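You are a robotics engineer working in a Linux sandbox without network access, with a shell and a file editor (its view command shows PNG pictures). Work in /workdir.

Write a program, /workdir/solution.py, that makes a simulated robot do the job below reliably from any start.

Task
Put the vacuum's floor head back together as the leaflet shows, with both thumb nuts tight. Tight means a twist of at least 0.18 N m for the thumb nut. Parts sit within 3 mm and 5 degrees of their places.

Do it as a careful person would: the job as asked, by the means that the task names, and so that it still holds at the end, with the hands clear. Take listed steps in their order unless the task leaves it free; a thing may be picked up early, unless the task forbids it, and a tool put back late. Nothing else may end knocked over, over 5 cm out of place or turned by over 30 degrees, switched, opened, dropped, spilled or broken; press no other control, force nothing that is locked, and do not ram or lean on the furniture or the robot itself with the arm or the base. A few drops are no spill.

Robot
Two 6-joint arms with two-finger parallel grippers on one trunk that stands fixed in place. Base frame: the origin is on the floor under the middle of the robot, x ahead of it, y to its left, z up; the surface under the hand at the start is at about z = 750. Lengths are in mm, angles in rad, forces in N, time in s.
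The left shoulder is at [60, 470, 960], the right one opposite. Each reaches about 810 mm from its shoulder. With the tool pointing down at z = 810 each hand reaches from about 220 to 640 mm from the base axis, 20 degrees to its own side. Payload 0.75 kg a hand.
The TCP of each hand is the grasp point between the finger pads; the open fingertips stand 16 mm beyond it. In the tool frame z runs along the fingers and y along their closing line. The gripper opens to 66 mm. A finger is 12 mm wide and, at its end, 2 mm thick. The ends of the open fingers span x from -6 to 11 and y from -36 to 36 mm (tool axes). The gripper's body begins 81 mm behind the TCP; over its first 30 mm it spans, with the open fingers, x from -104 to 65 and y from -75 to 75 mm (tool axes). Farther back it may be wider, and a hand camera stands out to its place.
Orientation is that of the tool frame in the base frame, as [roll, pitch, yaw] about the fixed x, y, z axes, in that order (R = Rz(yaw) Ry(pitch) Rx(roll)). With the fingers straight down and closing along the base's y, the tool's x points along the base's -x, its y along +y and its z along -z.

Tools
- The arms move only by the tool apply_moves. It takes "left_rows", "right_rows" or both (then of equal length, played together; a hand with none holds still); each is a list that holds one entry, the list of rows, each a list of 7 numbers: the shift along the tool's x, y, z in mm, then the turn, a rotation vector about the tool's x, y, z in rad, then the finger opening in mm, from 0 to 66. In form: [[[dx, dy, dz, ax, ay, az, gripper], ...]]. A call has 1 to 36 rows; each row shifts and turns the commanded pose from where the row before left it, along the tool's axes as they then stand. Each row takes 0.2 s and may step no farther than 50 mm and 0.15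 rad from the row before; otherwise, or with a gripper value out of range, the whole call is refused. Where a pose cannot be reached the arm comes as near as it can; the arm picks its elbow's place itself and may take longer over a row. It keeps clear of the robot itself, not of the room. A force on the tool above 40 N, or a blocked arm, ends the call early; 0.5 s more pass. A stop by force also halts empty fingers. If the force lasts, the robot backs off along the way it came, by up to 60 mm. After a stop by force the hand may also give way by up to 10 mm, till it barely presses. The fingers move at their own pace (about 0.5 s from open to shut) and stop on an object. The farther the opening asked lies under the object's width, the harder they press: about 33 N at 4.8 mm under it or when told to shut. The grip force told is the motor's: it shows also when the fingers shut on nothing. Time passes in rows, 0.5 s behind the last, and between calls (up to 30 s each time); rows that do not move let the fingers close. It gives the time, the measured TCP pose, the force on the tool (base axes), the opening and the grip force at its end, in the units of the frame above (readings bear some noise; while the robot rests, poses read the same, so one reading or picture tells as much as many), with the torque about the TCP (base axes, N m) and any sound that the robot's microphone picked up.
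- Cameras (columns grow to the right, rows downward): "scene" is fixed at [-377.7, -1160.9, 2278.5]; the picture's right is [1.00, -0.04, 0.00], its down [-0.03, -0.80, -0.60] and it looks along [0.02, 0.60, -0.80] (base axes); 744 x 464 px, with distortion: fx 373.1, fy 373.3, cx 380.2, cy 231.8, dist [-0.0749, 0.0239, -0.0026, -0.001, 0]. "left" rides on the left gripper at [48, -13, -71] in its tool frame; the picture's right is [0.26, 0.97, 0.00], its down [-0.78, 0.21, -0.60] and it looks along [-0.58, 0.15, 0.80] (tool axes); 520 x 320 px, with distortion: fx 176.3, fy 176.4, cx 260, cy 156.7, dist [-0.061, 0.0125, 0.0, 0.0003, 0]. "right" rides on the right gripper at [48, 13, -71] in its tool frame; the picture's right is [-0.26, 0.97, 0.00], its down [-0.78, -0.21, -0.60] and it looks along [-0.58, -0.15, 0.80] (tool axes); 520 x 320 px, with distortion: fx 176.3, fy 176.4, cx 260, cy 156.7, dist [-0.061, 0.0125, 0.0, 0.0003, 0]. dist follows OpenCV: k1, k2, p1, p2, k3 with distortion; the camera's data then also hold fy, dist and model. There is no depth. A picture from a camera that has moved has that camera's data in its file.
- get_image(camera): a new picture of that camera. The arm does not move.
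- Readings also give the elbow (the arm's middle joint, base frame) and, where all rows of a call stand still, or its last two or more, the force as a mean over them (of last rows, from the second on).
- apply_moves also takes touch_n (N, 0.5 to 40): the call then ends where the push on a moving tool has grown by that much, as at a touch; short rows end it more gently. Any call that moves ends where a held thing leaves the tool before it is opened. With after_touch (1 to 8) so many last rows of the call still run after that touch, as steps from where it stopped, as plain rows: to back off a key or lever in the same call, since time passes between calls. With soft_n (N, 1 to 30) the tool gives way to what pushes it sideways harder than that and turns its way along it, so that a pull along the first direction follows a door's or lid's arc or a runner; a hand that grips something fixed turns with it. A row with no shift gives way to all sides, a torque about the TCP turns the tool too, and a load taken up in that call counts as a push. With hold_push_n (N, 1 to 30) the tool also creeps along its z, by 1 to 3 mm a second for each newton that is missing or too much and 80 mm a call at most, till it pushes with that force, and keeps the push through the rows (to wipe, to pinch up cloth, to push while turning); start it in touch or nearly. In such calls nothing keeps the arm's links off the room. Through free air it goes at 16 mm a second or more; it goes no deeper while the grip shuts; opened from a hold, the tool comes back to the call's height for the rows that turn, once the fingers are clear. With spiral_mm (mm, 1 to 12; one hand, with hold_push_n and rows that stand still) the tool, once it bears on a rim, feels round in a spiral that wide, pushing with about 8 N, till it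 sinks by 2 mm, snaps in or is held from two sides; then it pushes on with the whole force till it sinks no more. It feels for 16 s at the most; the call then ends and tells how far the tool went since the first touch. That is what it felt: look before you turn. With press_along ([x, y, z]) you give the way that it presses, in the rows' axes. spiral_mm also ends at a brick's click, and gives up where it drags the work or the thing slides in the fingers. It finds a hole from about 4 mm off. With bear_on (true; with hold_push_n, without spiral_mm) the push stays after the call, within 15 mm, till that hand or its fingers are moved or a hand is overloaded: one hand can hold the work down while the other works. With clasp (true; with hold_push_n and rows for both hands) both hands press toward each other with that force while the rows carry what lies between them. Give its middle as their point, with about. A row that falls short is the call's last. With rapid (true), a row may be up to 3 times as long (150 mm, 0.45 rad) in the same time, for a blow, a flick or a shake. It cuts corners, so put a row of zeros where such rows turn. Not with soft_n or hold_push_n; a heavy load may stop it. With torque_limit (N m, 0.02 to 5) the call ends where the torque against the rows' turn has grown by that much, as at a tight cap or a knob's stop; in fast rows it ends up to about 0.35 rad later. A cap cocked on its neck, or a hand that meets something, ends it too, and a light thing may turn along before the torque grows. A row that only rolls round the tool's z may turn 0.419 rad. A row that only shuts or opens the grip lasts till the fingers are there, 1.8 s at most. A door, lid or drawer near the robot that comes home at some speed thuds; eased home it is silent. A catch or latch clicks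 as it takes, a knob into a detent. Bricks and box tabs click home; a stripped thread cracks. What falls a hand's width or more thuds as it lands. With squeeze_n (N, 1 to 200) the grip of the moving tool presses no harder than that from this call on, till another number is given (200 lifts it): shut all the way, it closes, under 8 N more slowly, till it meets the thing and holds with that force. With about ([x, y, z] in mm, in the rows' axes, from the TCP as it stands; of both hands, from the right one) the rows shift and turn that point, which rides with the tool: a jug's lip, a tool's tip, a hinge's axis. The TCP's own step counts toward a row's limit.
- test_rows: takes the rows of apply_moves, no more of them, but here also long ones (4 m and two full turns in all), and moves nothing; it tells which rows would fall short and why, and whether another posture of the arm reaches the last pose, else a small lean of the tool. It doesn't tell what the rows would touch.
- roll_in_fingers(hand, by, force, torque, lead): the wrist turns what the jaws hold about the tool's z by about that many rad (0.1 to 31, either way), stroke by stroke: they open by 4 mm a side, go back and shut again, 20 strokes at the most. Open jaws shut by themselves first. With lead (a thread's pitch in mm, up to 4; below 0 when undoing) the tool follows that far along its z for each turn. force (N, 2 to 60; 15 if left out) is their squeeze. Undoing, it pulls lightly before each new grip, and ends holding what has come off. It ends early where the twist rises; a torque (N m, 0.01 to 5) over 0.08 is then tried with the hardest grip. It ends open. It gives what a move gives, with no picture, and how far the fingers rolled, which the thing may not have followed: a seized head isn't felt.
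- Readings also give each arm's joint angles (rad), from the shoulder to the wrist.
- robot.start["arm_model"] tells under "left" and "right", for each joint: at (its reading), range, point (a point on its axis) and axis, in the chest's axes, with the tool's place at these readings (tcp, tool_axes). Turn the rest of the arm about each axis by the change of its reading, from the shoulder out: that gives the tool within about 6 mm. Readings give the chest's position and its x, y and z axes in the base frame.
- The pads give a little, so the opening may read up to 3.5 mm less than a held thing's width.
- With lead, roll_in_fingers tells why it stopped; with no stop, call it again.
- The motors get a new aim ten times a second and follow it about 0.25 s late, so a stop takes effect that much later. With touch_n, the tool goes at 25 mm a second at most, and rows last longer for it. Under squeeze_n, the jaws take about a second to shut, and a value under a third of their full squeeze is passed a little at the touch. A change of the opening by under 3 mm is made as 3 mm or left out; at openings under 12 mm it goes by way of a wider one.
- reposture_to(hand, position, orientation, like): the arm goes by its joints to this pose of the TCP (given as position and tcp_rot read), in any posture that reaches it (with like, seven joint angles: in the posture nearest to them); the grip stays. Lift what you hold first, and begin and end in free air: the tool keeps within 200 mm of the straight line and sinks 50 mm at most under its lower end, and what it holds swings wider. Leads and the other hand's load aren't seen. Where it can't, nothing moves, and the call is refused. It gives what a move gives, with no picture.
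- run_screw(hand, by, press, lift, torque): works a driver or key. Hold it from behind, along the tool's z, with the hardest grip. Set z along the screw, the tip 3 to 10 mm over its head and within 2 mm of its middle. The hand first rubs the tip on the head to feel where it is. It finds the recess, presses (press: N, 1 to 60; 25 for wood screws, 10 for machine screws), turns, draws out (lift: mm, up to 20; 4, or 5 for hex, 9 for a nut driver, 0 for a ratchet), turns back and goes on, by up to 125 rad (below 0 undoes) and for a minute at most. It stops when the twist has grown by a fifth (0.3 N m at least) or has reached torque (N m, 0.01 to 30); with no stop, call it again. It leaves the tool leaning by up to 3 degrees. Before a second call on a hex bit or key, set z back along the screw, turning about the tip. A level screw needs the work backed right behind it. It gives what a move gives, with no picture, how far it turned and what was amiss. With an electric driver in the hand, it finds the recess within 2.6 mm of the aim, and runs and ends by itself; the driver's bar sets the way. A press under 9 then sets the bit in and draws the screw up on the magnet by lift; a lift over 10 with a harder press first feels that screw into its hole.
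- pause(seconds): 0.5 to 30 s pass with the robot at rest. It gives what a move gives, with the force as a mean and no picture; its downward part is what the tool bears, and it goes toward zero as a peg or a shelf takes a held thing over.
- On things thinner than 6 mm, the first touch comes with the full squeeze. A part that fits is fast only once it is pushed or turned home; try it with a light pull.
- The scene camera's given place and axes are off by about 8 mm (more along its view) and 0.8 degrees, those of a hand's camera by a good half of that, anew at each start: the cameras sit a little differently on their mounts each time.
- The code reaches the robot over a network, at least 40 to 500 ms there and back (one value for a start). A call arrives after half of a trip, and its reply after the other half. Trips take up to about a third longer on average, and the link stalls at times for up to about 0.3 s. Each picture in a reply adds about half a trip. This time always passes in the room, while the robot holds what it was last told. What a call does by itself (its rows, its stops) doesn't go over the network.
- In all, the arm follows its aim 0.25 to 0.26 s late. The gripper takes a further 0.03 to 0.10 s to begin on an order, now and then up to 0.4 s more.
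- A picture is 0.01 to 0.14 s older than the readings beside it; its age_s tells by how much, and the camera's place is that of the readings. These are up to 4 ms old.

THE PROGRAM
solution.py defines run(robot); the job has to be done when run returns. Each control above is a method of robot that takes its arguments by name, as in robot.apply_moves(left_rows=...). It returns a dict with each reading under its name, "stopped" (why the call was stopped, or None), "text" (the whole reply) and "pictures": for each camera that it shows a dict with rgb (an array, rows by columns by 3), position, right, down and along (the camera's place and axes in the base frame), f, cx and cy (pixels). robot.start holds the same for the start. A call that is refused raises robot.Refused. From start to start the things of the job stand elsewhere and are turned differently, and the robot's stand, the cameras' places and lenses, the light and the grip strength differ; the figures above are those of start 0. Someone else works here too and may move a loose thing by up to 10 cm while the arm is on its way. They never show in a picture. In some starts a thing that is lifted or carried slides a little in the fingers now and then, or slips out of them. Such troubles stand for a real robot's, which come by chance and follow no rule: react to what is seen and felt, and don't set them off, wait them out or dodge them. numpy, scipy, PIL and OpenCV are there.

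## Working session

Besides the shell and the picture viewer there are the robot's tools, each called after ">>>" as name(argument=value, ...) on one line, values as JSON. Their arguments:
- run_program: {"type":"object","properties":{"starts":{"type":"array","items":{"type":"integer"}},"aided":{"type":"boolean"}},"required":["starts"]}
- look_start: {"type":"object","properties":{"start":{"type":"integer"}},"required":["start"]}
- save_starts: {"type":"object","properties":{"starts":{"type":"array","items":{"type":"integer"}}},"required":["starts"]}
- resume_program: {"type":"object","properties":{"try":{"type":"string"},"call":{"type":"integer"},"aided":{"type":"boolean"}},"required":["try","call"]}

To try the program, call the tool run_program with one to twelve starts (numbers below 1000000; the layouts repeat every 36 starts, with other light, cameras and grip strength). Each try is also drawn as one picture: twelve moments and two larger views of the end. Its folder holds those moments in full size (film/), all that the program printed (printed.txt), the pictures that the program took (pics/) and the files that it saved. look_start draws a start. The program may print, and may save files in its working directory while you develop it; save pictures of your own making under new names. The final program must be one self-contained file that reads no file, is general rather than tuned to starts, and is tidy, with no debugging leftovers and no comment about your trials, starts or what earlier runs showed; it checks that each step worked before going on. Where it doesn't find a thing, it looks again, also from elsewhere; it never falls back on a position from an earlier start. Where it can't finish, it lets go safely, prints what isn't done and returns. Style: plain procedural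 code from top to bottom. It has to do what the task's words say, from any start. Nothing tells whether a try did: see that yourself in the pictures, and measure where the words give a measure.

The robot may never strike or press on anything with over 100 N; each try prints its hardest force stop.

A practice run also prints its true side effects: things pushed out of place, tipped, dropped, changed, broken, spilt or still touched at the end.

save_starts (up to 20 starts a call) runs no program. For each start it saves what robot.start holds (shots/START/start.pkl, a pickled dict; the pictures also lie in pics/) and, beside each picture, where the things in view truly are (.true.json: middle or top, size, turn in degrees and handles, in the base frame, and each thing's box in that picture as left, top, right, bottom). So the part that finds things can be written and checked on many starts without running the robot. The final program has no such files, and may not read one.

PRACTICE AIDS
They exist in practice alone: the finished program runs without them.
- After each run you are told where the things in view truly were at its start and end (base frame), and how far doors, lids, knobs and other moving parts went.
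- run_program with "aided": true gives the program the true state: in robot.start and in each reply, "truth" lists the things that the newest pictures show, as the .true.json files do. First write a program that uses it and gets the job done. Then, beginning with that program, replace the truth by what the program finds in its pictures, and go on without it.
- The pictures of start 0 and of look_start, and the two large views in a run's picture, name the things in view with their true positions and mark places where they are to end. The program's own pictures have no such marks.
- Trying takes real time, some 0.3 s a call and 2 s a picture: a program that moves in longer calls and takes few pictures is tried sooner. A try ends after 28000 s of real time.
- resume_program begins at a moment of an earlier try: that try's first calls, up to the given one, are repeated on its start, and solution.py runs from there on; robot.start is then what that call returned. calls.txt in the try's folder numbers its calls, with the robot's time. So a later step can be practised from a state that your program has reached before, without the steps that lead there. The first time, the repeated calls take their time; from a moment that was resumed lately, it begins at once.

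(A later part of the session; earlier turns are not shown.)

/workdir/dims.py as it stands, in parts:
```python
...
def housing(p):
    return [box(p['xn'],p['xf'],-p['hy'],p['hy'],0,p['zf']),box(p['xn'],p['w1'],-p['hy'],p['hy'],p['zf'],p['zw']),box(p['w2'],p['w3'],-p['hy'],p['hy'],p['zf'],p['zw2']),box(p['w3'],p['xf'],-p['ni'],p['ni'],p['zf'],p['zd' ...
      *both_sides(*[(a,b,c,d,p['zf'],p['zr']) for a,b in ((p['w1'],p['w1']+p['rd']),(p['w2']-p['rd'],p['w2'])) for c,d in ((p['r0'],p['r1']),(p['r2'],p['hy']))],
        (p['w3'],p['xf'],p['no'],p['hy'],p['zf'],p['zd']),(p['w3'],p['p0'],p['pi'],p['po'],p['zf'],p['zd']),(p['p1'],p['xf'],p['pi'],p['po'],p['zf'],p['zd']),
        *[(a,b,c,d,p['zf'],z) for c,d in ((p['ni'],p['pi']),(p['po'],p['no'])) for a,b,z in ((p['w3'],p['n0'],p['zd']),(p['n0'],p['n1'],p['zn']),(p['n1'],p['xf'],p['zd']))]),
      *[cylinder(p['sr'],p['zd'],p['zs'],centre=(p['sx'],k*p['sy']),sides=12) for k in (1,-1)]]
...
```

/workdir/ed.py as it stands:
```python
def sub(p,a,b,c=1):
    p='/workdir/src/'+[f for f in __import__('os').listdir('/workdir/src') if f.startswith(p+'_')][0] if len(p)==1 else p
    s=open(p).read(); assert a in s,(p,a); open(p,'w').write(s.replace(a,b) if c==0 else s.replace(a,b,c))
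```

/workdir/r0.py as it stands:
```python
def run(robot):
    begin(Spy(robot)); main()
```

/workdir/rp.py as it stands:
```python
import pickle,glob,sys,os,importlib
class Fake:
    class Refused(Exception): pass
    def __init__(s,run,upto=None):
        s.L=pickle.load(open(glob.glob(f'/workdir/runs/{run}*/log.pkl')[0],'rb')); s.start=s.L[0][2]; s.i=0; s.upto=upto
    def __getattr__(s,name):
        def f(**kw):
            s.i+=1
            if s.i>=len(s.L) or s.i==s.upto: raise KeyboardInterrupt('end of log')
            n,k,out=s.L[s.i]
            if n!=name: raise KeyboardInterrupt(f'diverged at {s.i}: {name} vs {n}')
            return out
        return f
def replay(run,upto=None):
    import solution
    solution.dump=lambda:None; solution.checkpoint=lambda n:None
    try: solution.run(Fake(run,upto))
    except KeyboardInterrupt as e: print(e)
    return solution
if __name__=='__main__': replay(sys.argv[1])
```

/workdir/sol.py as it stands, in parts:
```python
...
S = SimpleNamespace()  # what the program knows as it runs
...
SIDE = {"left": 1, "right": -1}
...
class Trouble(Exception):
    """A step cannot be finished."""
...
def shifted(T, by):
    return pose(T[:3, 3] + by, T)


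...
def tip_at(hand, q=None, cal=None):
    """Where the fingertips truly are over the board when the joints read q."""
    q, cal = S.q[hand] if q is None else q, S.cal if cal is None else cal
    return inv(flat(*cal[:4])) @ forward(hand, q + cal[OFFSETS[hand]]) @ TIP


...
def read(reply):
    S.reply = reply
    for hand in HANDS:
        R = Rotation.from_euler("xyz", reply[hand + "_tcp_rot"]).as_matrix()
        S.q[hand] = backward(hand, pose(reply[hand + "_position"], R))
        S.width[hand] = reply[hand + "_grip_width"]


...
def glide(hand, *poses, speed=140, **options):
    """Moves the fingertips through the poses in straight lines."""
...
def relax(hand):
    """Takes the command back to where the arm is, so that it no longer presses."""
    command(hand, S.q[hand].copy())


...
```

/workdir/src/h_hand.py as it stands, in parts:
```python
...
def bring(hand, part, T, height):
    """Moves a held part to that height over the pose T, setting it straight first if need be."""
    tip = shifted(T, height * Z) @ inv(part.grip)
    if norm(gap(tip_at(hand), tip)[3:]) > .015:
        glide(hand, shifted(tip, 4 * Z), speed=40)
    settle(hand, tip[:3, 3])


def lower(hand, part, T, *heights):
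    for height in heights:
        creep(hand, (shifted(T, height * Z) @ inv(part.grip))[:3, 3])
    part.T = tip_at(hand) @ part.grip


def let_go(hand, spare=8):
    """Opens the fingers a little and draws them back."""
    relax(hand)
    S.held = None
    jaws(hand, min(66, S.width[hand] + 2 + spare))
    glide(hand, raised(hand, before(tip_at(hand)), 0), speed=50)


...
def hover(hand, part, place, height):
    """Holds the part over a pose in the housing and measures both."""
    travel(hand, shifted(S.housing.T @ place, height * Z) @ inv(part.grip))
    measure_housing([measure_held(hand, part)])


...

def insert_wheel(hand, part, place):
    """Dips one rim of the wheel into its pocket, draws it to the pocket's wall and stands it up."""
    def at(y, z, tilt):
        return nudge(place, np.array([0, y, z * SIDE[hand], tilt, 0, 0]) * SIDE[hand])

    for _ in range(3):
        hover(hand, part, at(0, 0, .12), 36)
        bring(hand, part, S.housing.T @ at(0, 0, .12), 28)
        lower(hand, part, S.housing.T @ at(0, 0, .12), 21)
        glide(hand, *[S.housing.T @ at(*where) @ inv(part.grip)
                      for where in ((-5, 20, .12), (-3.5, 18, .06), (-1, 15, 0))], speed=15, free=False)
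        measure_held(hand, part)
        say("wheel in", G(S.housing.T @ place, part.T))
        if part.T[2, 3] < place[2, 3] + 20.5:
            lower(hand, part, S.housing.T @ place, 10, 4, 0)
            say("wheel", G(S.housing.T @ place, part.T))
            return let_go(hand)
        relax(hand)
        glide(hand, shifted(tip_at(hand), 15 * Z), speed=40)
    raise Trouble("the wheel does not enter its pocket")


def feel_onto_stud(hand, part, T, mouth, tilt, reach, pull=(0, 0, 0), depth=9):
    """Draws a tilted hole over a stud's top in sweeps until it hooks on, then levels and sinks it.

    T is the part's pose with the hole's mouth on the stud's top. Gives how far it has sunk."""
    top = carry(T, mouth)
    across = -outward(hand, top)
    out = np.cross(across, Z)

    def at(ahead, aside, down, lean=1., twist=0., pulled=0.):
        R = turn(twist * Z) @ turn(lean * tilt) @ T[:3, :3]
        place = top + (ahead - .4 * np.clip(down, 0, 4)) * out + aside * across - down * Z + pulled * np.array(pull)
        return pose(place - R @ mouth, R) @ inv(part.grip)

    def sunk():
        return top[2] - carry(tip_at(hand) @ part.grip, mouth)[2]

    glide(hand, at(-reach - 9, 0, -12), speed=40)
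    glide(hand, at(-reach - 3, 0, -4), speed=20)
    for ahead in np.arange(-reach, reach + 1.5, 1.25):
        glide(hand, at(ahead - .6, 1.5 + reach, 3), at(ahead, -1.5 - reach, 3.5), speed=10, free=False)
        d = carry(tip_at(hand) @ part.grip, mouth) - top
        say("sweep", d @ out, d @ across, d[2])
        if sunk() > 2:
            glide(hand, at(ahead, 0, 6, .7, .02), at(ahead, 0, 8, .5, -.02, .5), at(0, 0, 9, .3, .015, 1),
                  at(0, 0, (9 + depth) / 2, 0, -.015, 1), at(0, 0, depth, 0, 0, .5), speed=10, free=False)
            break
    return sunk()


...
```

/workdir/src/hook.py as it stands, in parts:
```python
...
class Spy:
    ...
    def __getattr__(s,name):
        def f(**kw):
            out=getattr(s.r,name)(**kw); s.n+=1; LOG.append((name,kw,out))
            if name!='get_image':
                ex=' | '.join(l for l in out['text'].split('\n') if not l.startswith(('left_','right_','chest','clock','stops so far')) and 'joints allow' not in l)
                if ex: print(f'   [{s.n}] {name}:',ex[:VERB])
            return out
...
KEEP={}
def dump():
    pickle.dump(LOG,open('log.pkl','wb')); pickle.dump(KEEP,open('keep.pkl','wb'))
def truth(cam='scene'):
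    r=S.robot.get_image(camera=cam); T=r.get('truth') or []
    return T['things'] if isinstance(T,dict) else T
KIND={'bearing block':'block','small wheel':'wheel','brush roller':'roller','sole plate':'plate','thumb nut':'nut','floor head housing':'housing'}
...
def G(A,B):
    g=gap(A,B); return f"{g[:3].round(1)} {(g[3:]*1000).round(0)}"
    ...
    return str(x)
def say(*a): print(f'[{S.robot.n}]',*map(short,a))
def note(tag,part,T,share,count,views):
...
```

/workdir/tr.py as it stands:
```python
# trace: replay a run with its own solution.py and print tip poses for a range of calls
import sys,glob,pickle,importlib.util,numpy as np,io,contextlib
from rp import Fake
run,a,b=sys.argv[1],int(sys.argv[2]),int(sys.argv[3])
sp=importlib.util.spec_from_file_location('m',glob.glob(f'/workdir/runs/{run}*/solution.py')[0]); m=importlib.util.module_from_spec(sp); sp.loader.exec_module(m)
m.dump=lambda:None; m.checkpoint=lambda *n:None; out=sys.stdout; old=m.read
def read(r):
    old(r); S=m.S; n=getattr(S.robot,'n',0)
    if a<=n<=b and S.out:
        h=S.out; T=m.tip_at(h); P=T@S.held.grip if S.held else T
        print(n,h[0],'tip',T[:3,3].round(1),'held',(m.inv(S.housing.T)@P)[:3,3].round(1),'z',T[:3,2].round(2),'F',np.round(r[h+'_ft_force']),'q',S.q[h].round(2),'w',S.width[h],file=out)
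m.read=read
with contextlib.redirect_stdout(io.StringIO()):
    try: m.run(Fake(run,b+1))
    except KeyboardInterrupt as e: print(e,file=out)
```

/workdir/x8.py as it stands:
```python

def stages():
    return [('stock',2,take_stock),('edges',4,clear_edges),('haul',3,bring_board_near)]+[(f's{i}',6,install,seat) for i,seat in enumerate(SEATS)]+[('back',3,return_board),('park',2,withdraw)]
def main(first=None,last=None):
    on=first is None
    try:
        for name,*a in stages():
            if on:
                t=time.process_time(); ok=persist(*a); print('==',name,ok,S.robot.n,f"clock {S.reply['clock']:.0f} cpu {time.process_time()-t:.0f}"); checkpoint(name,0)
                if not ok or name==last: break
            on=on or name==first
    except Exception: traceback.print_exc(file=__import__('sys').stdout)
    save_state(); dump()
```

```bash
cd /workdir && mkdir -p old/v7 && cp src/* old/v7/ && python - <<'E'
from ed import sub
s=open('src/h_hand.py').read()
a=s.index('def insert_wheel'); b=s.index('def feel_onto_stud')
s=s[:a]+'''def insert_wheel(hand, part, place):
    """Tries the wheel in its narrow pocket, a little to either side if need be, until it sinks in."""
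    for aside in (0, 1.3, -1.3, 2.6, -2.6):
        hover(hand, part, place, 36)
        T = shifted(S.housing.T @ place, aside * SIDE[hand] * Y)
        bring(hand, part, T, 28)
        lower(hand, part, T, 21, 18)
        say("wheel in", aside, G(S.housing.T @ place, part.T))
        if part.T[2, 3] < place[2, 3] + 23.3:
            lower(hand, part, T, 10, 4, 0)
            say("wheel", G(S.housing.T @ place, part.T))
            return let_go(hand)
        relax(hand)
        glide(hand, shifted(tip_at(hand), 12 * Z), speed=40)
    raise Trouble("the wheel does not enter its pocket")


'''+s[b:]
open('src/h_hand.py','w').write(s)
E
./mk x8.py r0.py; cat runs/049_start75/printed.txt | tail -40 | cut -c1-220
```

```text
[457] nut at [-1.5 -0.7 10.9] [  9. -10.  22.]
   [458] apply_moves: the right tool went since the first touch: [1.8, -0.7, -1.8]
   [459] apply_moves: stopped in row 2 (right hand): the force on the tool changed by as much as was asked; the commanded pose now lies on the row's line, as far along as the tool got
[460]    held nut [0.9 0.7 0.5] [-5.  6.  0.] 0.65 33
[460]    housing plate [0.5 0.2 0. ] [ 0.  0. -1.] 0.64 464
[460] nut on [ 1.7 -0.1  4. ] [ 48. -35.  30.]
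[467]    housing plate [-0.5 -0.4  0. ] [ 0. -0. -1.] 0.59 954
[467]    refit nut [-0.6 -0.6  0.7] [ -7. -24.  -1.] 0.83 98
[467] seat nut [ 2.4 -0.3  5. ] [ 40. -59.  29.]
[478]    refit nut [-0.9 -0.3 -0.2] [ 0.  1. -0.] 0.76 48
[479]   nut [ -3.64 -53.2   44.41] [ 0.75  4.29 12.22] [-1.   -0.05  1.17] 0.01
[485]    refit nut [-1.3  0.1  1. ] [-1. -1. -0.] 0.69 53
[486]   nut [ -4.94 -53.08  45.38] [ 0.41 -1.64  1.27] [1.35 0.1  1.17] 0.01
[492]    refit nut [-0.8  0.3 -1.3] [2. 1. 0.] 0.68 56
[492]   nut [ -5.77 -52.81  44.09] [-1.36  0.62 -0.5 ] [-1.36  0.62 -0.5 ] 0.01
[498]    refit nut [ 0.6 -0.1 -0.5] [0. 0. 0.] 0.72 53
[501]   nut [ -5.2  -52.9   43.54] [-1.29 -0.44 -2.31] [-0.1  -0.07 -0.13] 0.01
[507]    refit nut [ 1.2  0.2 -1.4] [ 0.  1. -0.] 0.71 56
[507]   nut [ -4.   -52.68  42.15] [0.16 0.26 1.4 ] [0.16 0.26 1.4 ] 0.01
[513]    refit nut [ 0.7  0.1 -0.9] [1. 1. 0.] 0.71 56
[513]   nut [ -3.32 -52.61  41.22] [1.07 0.26 0.73] [1.07 0.26 0.73] 0.00
[519]    refit nut [-1.1 -0.4 -0.4] [ 2. -1. -0.] 0.68 56
[519]   nut [ -4.42 -53.02  40.83] [0.37 0.28 0.38] [0.37 0.28 0.38] 0.01
[525]    refit nut [ 0.2 -0.  -1. ] [1. 0. 0.] 0.68 55
[525]   nut [ -4.24 -53.06  39.81] [ 0.39 -0.32 -1.32] [ 0.39 -0.32 -1.32] 0.01
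   [527] apply_moves: stopped in row 11 (right hand): the torque grew by the amount asked; the commanded pose is now the measured one
[531]    refit nut [ 1.   0.4 -0.6] [ 1. -0. -0.] 0.79 48
[532]   nut [ -3.24 -52.63  39.17] [-1.45 -1.89 -2.2 ] [-0.19 -0.23  0.94] 0.02
[535]   twists 0.12 (0.30 0.35) 24.1
== s7 True 538 clock 1209 cpu 3
[538] return [97.63 -8.45  0.  ] -0.04
[538] return [97.63 -8.45  0.  ] -0.04
Mishap: the housing is out of reach.
[542] return [97.63 -8.45  0.  ] -0.04
[542] return [97.63 -8.45  0.  ] -0.04
Mishap: the housing is out of reach.
[546] return [97.63 -8.45  0.  ] -0.04
[546] return [97.63 -8.45  0.  ] -0.04
Mishap: the housing is out of reach.
== back False 546 clock 1223 cpu 0
```

```bash
cd /workdir && python - <<'E'
from ed import sub
s=open('src/hook.py').read()
s=s.replace("LOG=[]\n","LOG=[]\nimport builtins\nTRACE=[]\ndef trace(*a): TRACE.append(' '.join(map(str,a)))\ndef print(*a,**k):\n    trace(*a); builtins.print(f'[{S.robot.n}]',*a,**k)\n",1)
s=s.replace("if ex: print(f'   [{s.n}]","if ex: trace(f'   [{s.n}]")
s=s.replace("def say(*a): print(","def say(*a): trace(")
s=s.replace("def dump():\n","def dump():\n    open('trace.txt','w').write('\\n'.join(TRACE)+'\\n')\n")
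open('src/hook.py','w').write(s)
s=open('x8.py').read()
s=s.replace("print('==',name,ok,S.robot.n,","(trace if ok and name not in ('back','s7') else print)('==',name,ok,S.robot.n,")
open('x8.py','w').write(s)
E
./mk x8.py r0.py
```

```text
(no output)
```

>>> run_program(starts=[77,78,79,80])

```text
start 77: the program ran to its end; ended at 1176 s after 554 calls; force stops 0; side effects: none; picture: runs/050_start77/film.png
truly, at the start (base frame, mm): bearing block middle [331.0, 259.0, 777.0], turned 29.0 degrees; small wheel middle [624.0, -260.0, 779.0], turned 165.0 degrees; bearing block middle [334.0, 101.0, 777.0], turned 29.0 degrees; small wheel middle [411.0, -172.0, 779.0], turned 33.0 degrees; brush roller middle [519.0, 425.0, 775.0], turned 134.0 degrees; sole plate middle [530.0, -245.0, 774.0], turned -90.0 degrees; thumb nut middle [300.0, -347.0, 765.0], turned 138.0 degrees; thumb nut middle [289.0, -285.0, 761.0], turned 151.0 degrees; floor head housing middle [484.0, 50.0, 781.0], turned -90.0 degrees; vacuum repair board middle [485.0, 50.0, 764.0], turned -90.0 degrees
truly, at the end (base frame, mm): bearing block middle [431.0, 174.0, 781.0], turned 87.0 degrees; small wheel middle [480.0, -43.0, 785.0], turned 87.0 degrees; bearing block middle [419.0, -58.0, 781.0], turned -93.0 degrees; small wheel middle [490.0, 152.0, 785.0], turned 87.0 degrees; brush roller middle [424.0, 59.0, 783.0], turned 87.0 degrees; sole plate middle [457.0, 58.0, 796.0], turned -93.0 degrees; thumb nut middle [482.0, 3.0, 798.0], turned -157.0 degrees; thumb nut middle [488.0, 107.0, 798.0], turned 119.0 degrees; floor head housing middle [486.0, 55.0, 781.0], turned -93.0 degrees; vacuum repair board middle [486.0, 54.0, 764.0], turned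 -93.0 degrees
[518] == s7 True 518 clock 1097 cpu 3
[553] == back True 553 clock 1170 cpu 2

start 78: the program ran to its end; ended at 1946 s after 971 calls; force stops 0; side effects: none; picture: runs/050_start78/film.png
truly, at the start (base frame, mm): bearing block middle [388.0, 339.0, 777.0], turned 164.0 degrees; small wheel middle [397.0, 88.0, 779.0], turned 155.0 degrees; bearing block middle [408.0, 406.0, 777.0], turned -176.0 degrees; small wheel middle [477.0, -290.0, 779.0], turned -13.0 degrees; brush roller middle [579.0, 298.0, 775.0], turned -50.0 degrees; sole plate middle [580.0, -245.0, 774.0], turned -90.0 degrees; thumb nut middle [335.0, -303.0, 759.0], turned 66.0 degrees; thumb nut middle [451.0, -367.0, 765.0], turned -31.0 degrees; floor head housing middle [533.0, 50.0, 781.0], turned -90.0 degrees; vacuum repair board middle [535.0, 50.0, 764.0], turned -90.0 degrees
truly, at the end (base frame, mm): bearing block middle [463.0, -62.0, 781.0], turned 88.0 degrees; small wheel middle [531.0, 150.0, 785.0], turned -92.0 degrees; bearing block middle [471.0, 170.0, 781.0], turned -92.0 degrees; small wheel middle [524.0, -46.0, 785.0], turned -92.0 degrees; brush roller middle [466.0, 51.0, 783.0], turned -92.0 degrees; sole plate middle [499.0, 54.0, 796.0], turned -92.0 degrees; thumb nut middle [529.0, 104.0, 798.0], turned -175.0 degrees; thumb nut middle [525.0, 0.0, 798.0], turned -11.0 degrees; floor head housing middle [528.0, 52.0, 781.0], turned -92.0 degrees
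[177] Mishap: the roller is not where it was.
[500] Mishap: the plate does not get into its seat.
[672] Mishap: the plate does not get into its seat.
[927] == s7 True 927 clock 1857 cpu 3
[970] == back True 970 clock 1940 cpu 2

start 79: the program ran to its end; ended at 1822 s after 789 calls; force stops 0; side effects: none; picture: runs/050_start79/film.png
truly, at the start (base frame, mm): bearing block middle [305.0, 268.0, 777.0], turned 28.0 degrees; small wheel middle [343.0, -163.0, 779.0], turned -93.0 degrees; bearing block middle [316.0, -16.0, 777.0], turned 124.0 degrees; small wheel middle [313.0, -399.0, 779.0], turned -134.0 degrees; brush roller middle [525.0, 320.0, 775.0], turned 62.0 degrees; sole plate middle [600.0, -341.0, 766.0], turned -88.0 degrees; thumb nut middle [619.0, -184.0, 765.0], turned 15.0 degrees; thumb nut middle [338.0, -217.0, 765.0], turned 163.0 degrees; floor head housing middle [484.0, -50.0, 781.0], turned -90.0 degrees; vacuum repair board middle [485.0, -50.0, 764.0], turned -90.0 degrees
truly, at the end (base frame, mm): bearing block middle [403.0, 59.0, 781.0], turned 93.0 degrees; small wheel middle [464.0, 43.0, 785.0], turned 93.0 degrees; bearing block middle [415.0, -173.0, 781.0], turned 93.0 degrees; small wheel middle [474.0, -152.0, 785.0], turned -87.0 degrees; brush roller middle [409.0, -56.0, 783.0], turned -87.0 degrees; sole plate middle [441.0, -56.0, 796.0], turned -87.0 degrees; thumb nut middle [467.0, -2.0, 798.0], turned -176.0 degrees; thumb nut middle [472.0, -106.0, 798.0], turned 124.0 degrees; floor head housing middle [470.0, -54.0, 781.0], turned -87.0 degrees; vacuum repair board middle [470.0, -54.0, 764.0], turned -87.0 degrees
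[290] Mishap: the left arm was stopped: out of reach.
[292] Mishap: the left arm was stopped: stopped in row 6 (left hand): the held thing left the tool; the commanded pose is now the measured one.
[319] Mishap: the left arm was stopped: stopped in row 4 (left hand): the held thing left the tool; the commanded pose is now the measured one.
[757] == s7 True 757 clock 1737 cpu 3
[788] == back True 788 clock 1815 cpu 2

start 80: the program ran to its end; ended at 737 s after 350 calls; force stops 0; side effects: vac brush is still touched; picture: runs/050_start80/film.png
truly, at the start (base frame, mm): bearing block middle [366.0, 327.0, 777.0], turned 132.0 degrees; small wheel middle [318.0, 24.0, 779.0], turned -115.0 degrees; bearing block middle [304.0, 347.0, 777.0], turned -151.0 degrees; small wheel middle [306.0, -287.0, 779.0], turned -164.0 degrees; brush roller middle [567.0, 378.0, 775.0], turned 70.0 degrees; sole plate middle [530.0, -245.0, 774.0], turned -90.0 degrees; thumb nut middle [371.0, -204.0, 765.0], turned -167.0 degrees; thumb nut middle [286.0, -162.0, 760.0], turned -131.0 degrees; floor head housing middle [483.0, 50.0, 781.0], turned -90.0 degrees; vacuum repair board middle [485.0, 50.0, 764.0], turned -90.0 degrees
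truly, at the end (base frame, mm): bearing block middle [363.0, -109.0, 781.0], turned -90.0 degrees; small wheel middle [259.0, -20.0, 779.0], turned -114.0 degrees; small wheel middle [288.0, -351.0, 779.0], turned 136.0 degrees; brush roller middle [362.0, 4.0, 783.0], turned -90.0 degrees; sole plate middle [475.0, -285.0, 774.0], turned -89.0 degrees; thumb nut middle [315.0, -246.0, 765.0], turned -167.0 degrees; thumb nut middle [283.0, -132.0, 765.0], turned 1.0 degrees; floor head housing middle [423.0, 8.0, 781.0], turned -89.0 degrees; vacuum repair board middle [424.0, 8.0, 764.0], turned -89.0 degrees; green ramp middle [446.0, -80.0, 479.0], turned -90.0 degrees; dice tower base middle [546.0, 50.0, 484.0], turned -90.0 degrees; red turret middle [531.0, -85.0, 477.0], turned -90.0 degrees; red turret middle [589.0, -85.0, 477.0], turned -90.0 degrees; orange chute middle [461.0, -220.0, 477.0], turned -90.0 degrees; dice tower kit board middle [576.0, 50.0, 466.0], turned -90.0 degrees; floor head leaflet middle [802.0, -54.0, 883.0], turned -90.0 degrees
[243] Mishap: the left arm was stopped: stopped in row 4 (left hand): the held thing left the tool; the commanded pose is now the measured one.
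[262] Mishap: the left arm was stopped: stopped in row 4 (left hand): the held thing left the tool; the commanded pose is now the measured one.
[281] Mishap: the left arm was stopped: stopped in row 5 (left hand): the held thing left the tool; the commanded pose is now the measured one.
[303] Mishap: the left arm was stopped: stopped in row 3 (left hand): the held thing left the tool; the commanded pose is now the measured one.
[331] Mishap: the left arm was stopped: out of reach.
[350] Mishap: the left arm was stopped: stopped in row 4 (left hand): the held thing left the tool; the commanded pose is now the measured one.
[350] == s2 False 350 clock 737 cpu 11
```

```bash
cd /workdir; ls runs/050_start80; sed -n '/== s1/,$p' runs/050_start80/trace.txt | cut -c1-200 | head -90
```

```text
calls.txt
cp_edges.pkl
cp_haul.pkl
cp_s0.pkl
cp_s1.pkl
cp_s2.pkl
cp_stock.pkl
film
film.png
keep.pkl
log.pkl
pics
printed.txt
solution.py
trace.txt
== s1 True 196 clock 436 cpu 4
[200]      grid 0 [-0.7 -0.2 -2.7] [ 5.  6. -1.] 47 0.65 odd 45
[200]    refit roller [10.3 -2.2  0.2] [ 7. -3.  2.] 0.81 122
[202]    refit roller [-0.2 -0.5 -0. ] [ 0. -0.  0.] 0.82 123
[207] took roller left True [ 0.9 -0.7 -0.7] [-3. -1. -9.] width 30.8
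[209]    held roller [-0.1  0.1 -1. ] [12. -4.  4.] 0.74 109
[213]    held roller [0.  0.2 0.4] [7. 1. 1.] 0.80 109
[213]    housing housing [-0.3  0.9 -0. ] [-0.  0. -2.] 0.71 341
[219]    held roller [-0.1  0.8  0.1] [-4.  1. -2.] 0.86 109
[219]    housing housing [ 0.1 -1.   0. ] [ 0. -0.  2.] 0.66 390
[219] roller [-0.4  2.2  0.6] [-1.  1.  1.]
[222]    held roller [-0.   0.6  0. ] [-2.  0. -0.] 0.87 106
[222]    housing housing [-0.2  0.   0. ] [-0. -0.  1.] 0.63 398
[222] roller [-0.2  0.8  0.7] [ 6.  7. -1.]
[223]    held roller [0.  0.4 0. ] [-1.  0. -0.] 0.87 106
[223]    housing housing [-0.  -0.1  0. ] [-0.  0. -0.] 0.63 397
[223] roller [-0.2  1.2  0.8] [ 5.  7. -1.]
[225]    held roller [-0.   0.3  0. ] [-2.  0. -0.] 0.86 106
[225]    housing housing [ 0.1 -0.1  0. ] [-0.  0. -0.] 0.65 391
[225] roller [-0.4  0.7 -0.8] [ 5.  8. -1.]
[232]    housing housing [ 0.3  0.2 -0. ] [ 0. -0.  0.] 0.76 1334
[232]    refit roller [ 0.4 -3.1  1. ] [  4. -36.   3.] 0.78 301
[232] seat roller [ 0.1 -3.3  1. ] [4. 0. 3.]
[235]    housing housing [ 0.2  0.1 -0. ] [0. 0. 0.] 0.79 610
[242]    held roller [ 0.8  0.5 -1.4] [-10.  -8.  -1.] 0.90 104
[242]    housing housing [-0.  -0.3  0. ] [-0.  0.  1.] 0.69 371
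[242] roller [-0.4 -2.4 -1.2] [   12.    -7. -3141.]
   [243] apply_moves: stopped in row 4 (left hand): the held thing left the tool; the commanded pose is now the measured one
Mishap: the left arm was stopped: stopped in row 4 (left hand): the held thing left the tool; the commanded pose is now the measured one.
[253] found roller [-63.1  -5.6  25.1] [ 0. -0.  1.] 0.93
[253] seat roller [ 0.  -5.1  0.9] [1. 0. 2.]
[256]    housing housing [0.5 0.3 0. ] [-0. -0.  2.] 0.77 618
   [262] apply_moves: stopped in row 4 (left hand): the held thing left the tool; the commanded pose is now the measured one
Mishap: the left arm was stopped: stopped in row 4 (left hand): the held thing left the tool; the commanded pose is now the measured one.
[270]    housing housing [ 1.1 -0.8 -0. ] [ 0. -0. -4.] 0.74 1355
[270]    refit roller [ 1.8 -1.8  0.1] [  2. -48.  -3.] 0.77 302
[270] seat roller [ 0.2 -6.5  0.9] [3. 0. 2.]
[273]    housing housing [ 0.1  0.1 -0. ] [0. 0. 0.] 0.77 611
[279]    held roller [-0.1  0.5 -0.7] [-6.  1. -1.] 0.88 106
[279]    housing housing [ 0.1 -0.1  0. ] [-0.  0.  1.] 0.68 379
[279] roller [-1.  -5.8 -0.8] [ 0.  6. -2.]
   [281] apply_moves: stopped in row 5 (left hand): the held thing left the tool; the commanded pose is now the measured one
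Mishap: the left arm was stopped: stopped in row 5 (left hand): the held thing left the tool; the commanded pose is now the measured one.
[292] found roller [-60.7  -5.7  24.9] [-0.01 -0.    1.  ] 0.89
[292] seat roller [ 0.6 -4.7  0.7] [-10.   0.  -3.]
[295]    housing housing [ 0.1 -0.1 -0. ] [ 0. -0. -1.] 0.77 623
[301]    held roller [-0.  -0.1 -1.1] [ 1. -1.  3.] 0.82 106
[301]    housing housing [0.2 0.1 0. ] [-0.  0.  1.] 0.68 373
[301] roller [-0.6 -4.7 -1.1] [-5.  8. -0.]
   [303] apply_moves: stopped in row 3 (left hand): the held thing left the tool; the commanded pose is now the measured one
Mishap: the left arm was stopped: stopped in row 3 (left hand): the held thing left the tool; the commanded pose is now the measured one.
[314] found roller [-62.6  -6.   24.7] [ 0. -0.  1.] 0.89
[314] seat roller [-1.5 -5.1  0.5] [2. 0. 0.]
[317]    housing housing [-0.1 -0.  -0. ] [ 0. -0. -1.] 0.78 621
[323]    held roller [ 1.9  0.6 -0.2] [ -4. -16.  -2.] 0.88 108
[323]    housing housing [ 0.1  0.1 -0. ] [-0.  0.  2.] 0.69 383
[323] roller [-0.5 -4.3 -0.8] [  0. -15.  -2.]
[329]    held roller [ 0.1  0.5 -2.8] [15. -1.  8.] 0.87 104
[329]    housing housing [-0.3 -0.1  0. ] [-0.  0. -2.] 0.70 376
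[329] roller [-0.9 -0.7 -0.7] [ -2. -10.  -4.]
   [331] apply_moves: left hand out of reach, approached as far as the arm can: row 1 (row 1: the arm can't take that pose from this posture; short by 0.0 mm and 0.052 rad)
Mishap: the left arm was stopped: out of reach.
[339]    housing housing [-0.3  0.4  0. ] [-0. -0. -1.] 0.75 1338
[339]    refit roller [ 1.5 -2.4  0.7] [  5. -14.   5.] 0.81 300
[339] seat roller [ 0.9 -3.6  1.1] [ 3. -0.  2.]
[342]    housing housing [ 0.1  0.1 -0. ] [0. 0. 0.] 0.78 603
[348]    held roller [-0.   0.9 -1. ] [-7.  0. -2.] 0.77 104
[348]    housing housing [ 0.2 -0.2  0. ] [-0.  0.  1.] 0.67 375
[348] roller [-0.5 -2.5 -0.9] [-2.  6. -2.]
   [350] apply_moves: stopped in row 4 (left hand): the held thing left the tool; the commanded pose is now the measured one
Mishap: the left arm was stopped: stopped in row 4 (left hand): the held thing left the tool; the commanded pose is now the measured one.
== s2 False 350 clock 737 cpu 11
```

View /workdir/runs/050_start80/film.png

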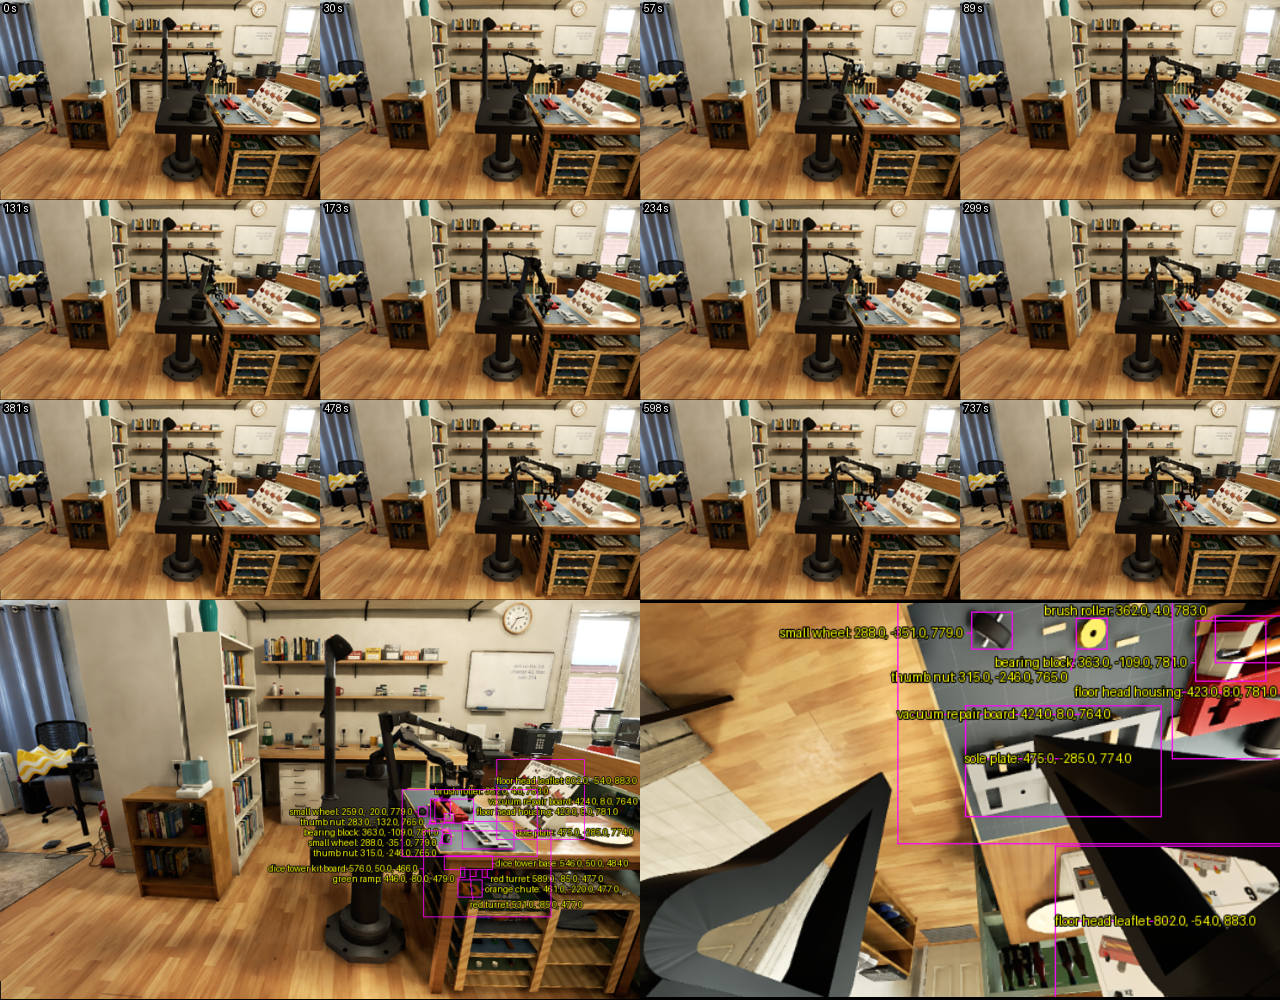

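```bash
cd /workdir && ls -l --time-style=full-iso runs/050_*/calls.txt runs/050_*/cp_stock.pkl runs/050_*/trace.txt| awk '{print $7,$9}'; for s in 77 78 79; do echo == $s; sed -n '/== s1/,/== s2/p' runs/050_start$s/trace.txt | grep -v 'housing\|held' | cut -c1-200; done
```

```text
00:00:00.000000000 runs/050_start77/calls.txt
14:13:13.787062286 runs/050_start77/cp_stock.pkl
14:48:12.228777297 runs/050_start77/trace.txt
00:00:00.000000000 runs/050_start78/calls.txt
14:13:14.850774727 runs/050_start78/cp_stock.pkl
15:14:31.021613117 runs/050_start78/trace.txt
00:00:00.000000000 runs/050_start79/calls.txt
14:13:25.166919365 runs/050_start79/cp_stock.pkl
15:10:13.912059348 runs/050_start79/trace.txt
00:00:00.000000000 runs/050_start80/calls.txt
14:13:20.473211578 runs/050_start80/cp_stock.pkl
14:28:58.627662208 runs/050_start80/trace.txt
== 77
== s1 True 149 clock 315 cpu 2
[153]    refit roller [2.3 0.7 0.1] [-0. -0. -2.] 0.87 128
[158] took roller left True [ 0.  -0.8 -0.8] [ 0.  3. -2.] width 30.4
[171] roller [-0.8  0.8  0.6] [-2.  4. -3.]
[173] roller [-0.2 -0.2 -0.4] [-3.  6. -4.]
[180]    refit roller [-0.3  0.5  0.3] [  9. -25.  -1.] 0.79 294
[180] seat roller [-0.4  0.6  0.3] [ 9. -0. -1.]
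== s2 True 180 clock 367 cpu 2
== 78
== s1 True 173 clock 341 cpu 4
[177]    refit roller [-0.4 -0.7 -0.1] [-0. -0.  1.] 0.43 121
Mishap: the roller is not where it was.
[185]    refit roller [ 0.2 -0.6 -3.5] [-4. -7. -1.] 0.44 244
[192] found roller [ 65.3 265.5  16. ] [-0.  0.  1.] 0.99
[195]    refit roller [ 0.  -0.2 -0. ] [ 2.  1. -3.] 0.89 121
[203] took roller left True [ 0.6  0.  -0.2] [ -8. -12.   5.] width 30.7
[215] roller [-0.1  2.1 -0.7] [ 11.  12. -11.]
[220] roller [-0.4  0.6 -0.9] [14. 15. -8.]
[227]    refit roller [-0.5 -1.   0.7] [  4. -39.  -8.] 0.77 296
[227] seat roller [-0.3 -1.2  0.7] [ 4. -0. -8.]
== s2 True 227 clock 442 cpu 5
== 79
== s1 True 125 clock 292 cpu 2
[129]    refit roller [ 2.4 -2.5  0.1] [ 1. -1. -6.] 0.81 125
[135] took roller left True [0.  0.2 0.3] [-2. -0. -0.] width 30.6
[149] roller [-0.5  0.   0.9] [ 8. -3. -8.]
[156]    refit roller [-0.5 -2.1  1. ] [ 5. -3. -3.] 0.76 295
[156] seat roller [-0.1 -2.2  1. ] [ 5.  0. -1.]
[165] roller [-0.7 -1.4 -0.7] [  -8.   -0. 3139.]
[169] roller [ 0.1 -3.8 -0.7] [   4.    2. 3140.]
[170] roller [ 0.1 -3.7 -0.7] [   4.    6. 3140.]
[176] roller [-0.9 -1.9 -0.7] [   1.    8. 3140.]
[187]    refit roller [ 0.7 -2.5  0.6] [ 8. -2. -1.] 0.77 300
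[187] seat roller [-0.1 -4.3  0.9] [ 3.  0. -1.]
[197] roller [-0.5 -3.7 -0.6] [ -21.   -1. 3140.]
[203] roller [ 0.7 -5.9 -0.8] [  -4.    2. 3141.]
[208] roller [ 0.2 -5.5 -0.7] [    5.    -4. -3138.]
[209] roller [ 0.1 -5.5 -0.8] [    4.    -5. -3138.]
[221]    refit roller [-0.2 -1.2  0.8] [ 1. -3. -2.] 0.77 298
[221] seat roller [ 0.1 -6.3  1. ] [-2. -0.  4.]
[230] roller [-0.2 -5.8 -0.6] [   -1.     1. -3139.]
[236]      grid 0 [-2.3  5.8  0.3] [-1.  1. -2.] 18 0.65 odd 424
[236] roller [ 0.7 -5.4 -0.6] [  -15.    -3. -3140.]
[242]      grid 0 [0.1 3.4 0.3] [ 0.  4. -3.] 17 0.64 odd 106
[242] roller [ 1.  -4.9 -0.6] [  17.    6. 3139.]
[248]      grid 0 [0.8 4.5 0.2] [ 2.  3. -2.] 15 0.57 odd 193
[248] roller [  0.  -10.3  -0.3] [  -11.   -12. -3138.]
[258]      grid 0 [0.5 4.  0.2] [ 1.  0. -0.] 53 0.52 odd 73
[260]    refit roller [-1.8  2.7  0.1] [14. 41. -2.] 0.75 293
[260] seat roller [-1.2 -6.9  0.8] [7. 0. 3.]
[269] roller [-0.5 -6.4 -0.5] [ -11.   -2. 3141.]
[275]      grid 0 [-1.4  3.6  0.3] [ 2.  3. -2.] 19 0.69 odd 184
[275] roller [ 1.  -6.4 -0.7] [  22.   -1. 3141.]
[281]      grid 0 [0.5 4.2 0.5] [ 2.  4. -3.] 16 0.58 odd 176
[281] roller [ 0.8 -5.4 -0.7] [  -17.    -1. -3141.]
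[287]      grid 0 [0.3 4.3 0.1] [-1.  2. -2.] 17 0.61 odd 143
[287] roller [ 0.3 -4.9 -0.5] [  -15.    -4. -3138.]
   [290] apply_moves: left hand out of reach, approached as far as the arm can: row 3 (row 3: joint 2 at its end (1 is at the shoulder); short by 4.0 mm and 0.0 rad)
Mishap: the left arm was stopped: out of reach.
[302] found roller [-66.6  -7.   25. ] [-0.  0.  1.] 0.93
[302] seat roller [-1.2 -6.   0.8] [-2.  0.  1.]
[313] roller [ 0.6 -5.8 -1.1] [ 3. -3. -1.]
[318] roller [ 0.2 -0.9 -0.9] [ 3. 12.  0.]
[330] found roller [-66.2  -4.4  25.4] [ 0.01 -0.    1.  ] 0.92
[330] seat roller [-0.2 -3.4  1.2] [ 5. -0.  3.]
[340] roller [-0.2 -3.3 -1.1] [6. 1. 0.]
[346] roller [ 1.1 -2.3 -0.8] [ 3.  9. -1.]
[349] roller [-0.1  0.3 -0.8] [ 6.  9. -0.]
[357]    refit roller [-0.1  0.8  0.9] [ 1. 28.  3.] 0.81 294
[357] seat roller [-0.5  0.5  1.1] [7. 0. 2.]
== s2 True 357 clock 775 cpu 13
```

```bash
cd /workdir && python tr.py 050_start80 212 232; sed -n 224,230p runs/050_start80/calls.txt | cut -c1-300
```

```text
212 l tip [-63.6  -0.7  62.8] held [-62.   -0.2  62.1] z [-0.    0.01 -1.  ] F [ 0. -3.  3.] q [-1.    0.86  0.96  0.01  1.33  0.56] w 30.8
214 l tip [-63.1   0.1  52.2] held [-61.3  -0.2  51.9] z [ 0. -0. -1.] F [ 2. -2.  2.] q [-1.    0.86  1.    0.01  1.29  0.56] w 30.8
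215 l tip [-63.9   0.8  51.9] held [-62.    0.6  51.6] z [ 0.  0. -1.] F [-3.  3.  1.] q [-1.    0.86  1.    0.01  1.29  0.56] w 30.8
216 l tip [-63.5   0.7  44. ] held [-61.7   0.4  43.7] z [ 0.  0. -1.] F [-5.  8.  2.] q [-1.    0.88  1.    0.01  1.28  0.56] w 30.8
217 l tip [-63.2   0.4  38.8] held [-61.4   0.1  38.6] z [ 0. -0. -1.] F [ 2. -1.  3.] q [-1.    0.88  1.01  0.01  1.25  0.56] w 30.8
218 l tip [-63.3   0.5  33.6] held [-61.5   0.2  33.4] z [ 0. -0. -1.] F [ 2. -1.  2.] q [-1.    0.88  1.02  0.01  1.24  0.56] w 30.8
220 l tip [-64.   -1.3  31.5] held [-62.3   0.3  31.4] z [-0.    0.01 -1.  ] F [-8. 15.  0.] q [-1.    0.9   0.99  0.01  1.26  0.56] w 30.8
221 l tip [-63.7  -1.7  34. ] held [-62.   -0.   33.9] z [-0.    0.01 -1.  ] F [-8. 15.  0.] q [-1.    0.9   0.98  0.01  1.27  0.56] w 30.8
224 l tip [-63.7  -2.5  32.4] held [-61.9   0.2  32.3] z [-0.    0.01 -1.  ] F [-9. 15.  1.] q [-1.    0.91  0.98  0.01  1.27  0.56] w 30.8
226 l tip [-62.9  -3.5  32.4] held [-61.2  -0.5  32.4] z [-0.  0. -1.] F [ 7. -9. -2.] q [-1.    0.91  0.97  0.01  1.27  0.56] w 30.8
227 l tip [-62.8  -3.3  31.5] held [-61.1  -3.   31.5] z [ 0.  0. -1.] F [ 4. -7. -0.] q [-1.    0.91  0.98  0.01  1.26  0.56] w 35.3
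228 l tip [-63.9  -3.3  75.8] held [-62.3  -3.   75.8] z [-0. -0. -1.] F [ 0. -0. -6.] q [-1.    0.85  0.94  0.01  1.36  0.56] w 35.3
229 l tip [-61.8 -12.6 113.4] held [-60.1 -12.2 113.4] z [ 0.  0. -1.] F [-10.  17.  -2.] q [-1.01  0.87  0.77  0.01  1.51  0.55] w 66.1
231 l tip [-52.8  -0.5 109.3] held [-51.1  -0.1 109.3] z [-0. -0. -1.] F [  9. -15.  -1.] q [-0.97  0.84  0.85  0.    1.46 -0.98] w 66.1
end of log
224 487.7 s apply_moves
225 488.0 s get_image
226 489.9 s apply_moves
227 492.4 s apply_moves
228 494.6 s apply_moves
229 496.3 s apply_moves
230 496.6 s get_image
```

```bash
cd /workdir && for d in runs/048_* runs/049_*; do echo == $d; sed -n '/== s1/,/== s2/p' $d/printed.txt | cut -c1-120 | head -14; done; for s in 77 78 79; do echo == $s; sed -n '/== s1/,/seat roller/p' runs/050_start$s/trace.txt | tail -16| cut -c1-120; done
```

```text
== runs/048_start72
== s1 True 144 clock 319 cpu 1
[148]    refit roller [ 1.5 -0.1 -0.8] [-0. -1. -3.] 0.89 124
[153] took roller left True [-0.6 -0.6 -0.2] [ 1. -1.  5.] width 30.7
[155]    held roller [ 1.1  0.3 -0.3] [-4.  1. -1.] 0.82 108
[158]    held roller [-0.1 -0.2  0.2] [ 2.  1. -0.] 0.84 108
[158]    housing housing [-0.7  0.3 -0. ] [-0.  0. -6.] 0.67 300
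[166] roller [ 0.3 -0.5 -7.8] [ 6. -4. -0.]
[173]    housing housing [-1.2  0.6 -0. ] [-0. -0. -3.] 0.80 1328
[173]    refit roller [-1.   1.1  0.4] [ 14. -17.   6.] 0.82 295
[173] seat roller [-0.5  0.9  0.4] [14. -0.  4.]
== s2 True 173 clock 378 cpu 1
== runs/049_start73
== s1 True 175 clock 328 cpu 1
[179]    refit roller [-1.2 -2.4  0.4] [-1.  0. -1.] 0.89 128
[185] took roller left True [ 0.4  0.  -1.1] [ -9. -17.   0.] width 30.8
[187]    held roller [ 0.7 -0.5  0.3] [2. 1. 1.] 0.78 115
[190]    held roller [-0.   0.5  0.2] [-2. -0. -1.] 0.82 114
[190]    housing housing [0.1 1.  0. ] [-0.  0. -5.] 0.69 345
[197] roller [ 0.4 -0.4 -8.8] [ -9. -11.  -1.]
[204]    housing housing [0.5 0.6 0. ] [-0.  0. -2.] 0.69 1347
[204]    refit roller [ 0.6 -1.7  0.9] [-1. -1.  2.] 0.75 298
[204] seat roller [ 0.3 -1.   0.9] [-1.  0. -1.]
== s2 True 204 clock 376 cpu 1
== runs/049_start74
== s1 True 171 clock 338 cpu 3
[175]    refit roller [ 2.1 -3.4 -0.4] [ 0. -3. -2.] 0.86 131
[181] took roller left True [ 1.4 -0.5  0.4] [-7. -5. -7.] width 30.7
[183]    held roller [ 0.7  0.2 -0.4] [-2. -3. -1.] 0.83 114
[186]    held roller [-0.1  0.4  0.2] [ 1. -1. -0.] 0.86 114
[186]    housing housing [-0.8  0.2  0. ] [ 0.  0. -5.] 0.73 344
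[193] roller [ 0.3 -0.8 -7.1] [-10.  -7.   5.]
[200]    housing housing [-1.5  0.9  0. ] [ 0.  0. -3.] 0.78 1317
[200]    refit roller [-0.5  1.   0.1] [15.  4.  5.] 0.77 296
[200] seat roller [0.2 0.5 0.1] [15. -0.  3.]
== s2 True 200 clock 390 cpu 1
== runs/049_start75
== s1 True 137 clock 316 cpu 1
[141]    refit roller [ 4.1  1.2 -0.7] [-1. -3. -8.] 0.81 130
[150] took roller left True [-0.6 -0.1 -0.1] [-8. -4.  0.] width 30.7
[152]    held roller [-0.2  0.4 -0.6] [ 4. 13.  1.] 0.83 110
[155]    held roller [-0.2 -0.7 -2.2] [-19.   1.  -3.] 0.87 111
[155]    housing housing [ 0.8  0.9 -0. ] [0. 0. 1.] 0.72 336
[162] roller [  0.1   3.4 -11.6] [ 9.  7. -8.]
[169]    housing housing [ 0.5  1.1 -0. ] [ 0. -0.  2.] 0.80 1363
[169]    refit roller [-0.3 -1.3 -1.7] [-10.  -5.   9.] 0.74 292
[169] seat roller [ 0.1 -1.3 -1.7] [-10.  -0.   7.]
== s2 True 169 clock 376 cpu 1
== runs/049_start76
== s1 True 152 clock 292 cpu 1
[156]    refit roller [-1.1 -1.3 -0.5] [ 0. -1. -9.] 0.86 126
[161] took roller left True [-0.5  0.5 -0.5] [-1.  9. -4.] width 30.8
[163]    held roller [ 0.7 -0.5 -1.1] [-4. -4.  1.] 0.78 112
[166]    held roller [ 0.  -0.3  0. ] [-1.  0.  0.] 0.85 112
[166]    housing housing [ 1.2 -0.9 -0. ] [ 0.  0. -4.] 0.72 362
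[170] roller [ -1.    2.3 -11.2] [-12. -10.  -2.]
[177]    housing housing [ 1.  -0.6 -0. ] [ 0. -0. -0.] 0.78 1318
[177]    refit roller [-0.1 -2.5  0.7] [ -3. -51.   6.] 0.82 302
[177] seat roller [ 0.1 -2.5  0.7] [-3. -0.  3.]
Mishap: there is no way to take the roller.
[185]    housing housing [ 1.  -0.7 -0. ] [-0. -0. -0.] 0.76 1318
[185]    refit roller [-0.  -0.6  0. ] [ 6. -0.  1.] 0.81 296
[185] seat roller [ 0.1 -3.   0.7] [3. 0. 4.]
== 77
== s1 True 149 clock 315 cpu 2
[153]    refit roller [2.3 0.7 0.1] [-0. -0. -2.] 0.87 128
[158] took roller left True [ 0.  -0.8 -0.8] [ 0.  3. -2.] width 30.4
[160]    held roller [ 0.4 -0.   0.7] [0. 0. 3.] 0.79 109
[163]    held roller [-0.   1.   0.2] [-2. -1. -0.] 0.88 108
[163]    housing housing [ 0.   0.6 -0. ] [-0.  0. -3.] 0.71 329
[171]    held roller [-0.   0.6  0. ] [-1. -1. -0.] 0.87 109
[171]    housing housing [-0.1 -0.6  0. ] [ 0. -0.  2.] 0.63 377
[171] roller [-0.8  0.8  0.6] [-2.  4. -3.]
[173]    held roller [-0.   0.4  0. ] [-2. -0. -0.] 0.87 110
[173]    housing housing [-0.1  0.4  0. ] [-0.  0.  1.] 0.63 366
[173] roller [-0.2 -0.2 -0.4] [-3.  6. -4.]
[180]    housing housing [ 0.1 -0.1 -0. ] [-0. -0. -0.] 0.79 1329
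[180]    refit roller [-0.3  0.5  0.3] [  9. -25.  -1.] 0.79 294
[180] seat roller [-0.4  0.6  0.3] [ 9. -0. -1.]
== 78
[185]    refit roller [ 0.2 -0.6 -3.5] [-4. -7. -1.] 0.44 244
[192] found roller [ 65.3 265.5  16. ] [-0.  0.  1.] 0.99
[195]    refit roller [ 0.  -0.2 -0. ] [ 2.  1. -3.] 0.89 121
[203] took roller left True [ 0.6  0.  -0.2] [ -8. -12.   5.] width 30.7
[205]    held roller [ 0.5 -0.6 -0.9] [-1. -1. -1.] 0.73 108
[208]    held roller [0.  0.2 0.1] [-3.  0. -1.] 0.84 108
[208]    housing housing [ 0.   0.1 -0. ] [-0.  0. -1.] 0.70 360
[215]    held roller [-0.1  0.4  0.3] [ 1.  1. -0.] 0.84 107
[215]    housing housing [-0.1  0.1  0. ] [ 0. -0.  2.] 0.63 410
[215] roller [-0.1  2.1 -0.7] [ 11.  12. -11.]
[220]    held roller [ 0.   0.2 -0. ] [-2.  0. -0.] 0.85 107
[220]    housing housing [ 0.  -0.1 -0. ] [-0.  0. -0.] 0.65 407
[220] roller [-0.4  0.6 -0.9] [14. 15. -8.]
[227]    housing housing [-0.2  0.2 -0. ] [ 0. -0. -0.] 0.77 1299
[227]    refit roller [-0.5 -1.   0.7] [  4. -39.  -8.] 0.77 296
[227] seat roller [-0.3 -1.2  0.7] [ 4. -0. -8.]
== 79
== s1 True 125 clock 292 cpu 2
[129]    refit roller [ 2.4 -2.5  0.1] [ 1. -1. -6.] 0.81 125
[135] took roller left True [0.  0.2 0.3] [-2. -0. -0.] width 30.6
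[137]    held roller [ 0.3  0.6 -1.1] [12. -7. -3.] 0.73 109
[140]    held roller [ 0.1 -0.   0.4] [7. 0. 2.] 0.74 110
[140]    housing housing [-0.5  0.1 -0. ] [-0. -0. -1.] 0.73 261
[149]    held roller [-0.   0.2  0.7] [5. 0. 0.] 0.84 110
[149]    housing housing [ 0.2 -0.   0. ] [-0.  0.  2.] 0.61 397
[149] roller [-0.5  0.   0.9] [ 8. -3. -8.]
[156]    housing housing [-0.3 -0.1 -0. ] [-0. -0. -3.] 0.74 1347
[156]    refit roller [-0.5 -2.1  1. ] [ 5. -3. -3.] 0.76 295
[156] seat roller [-0.1 -2.2  1. ] [ 5.  0. -1.]
```

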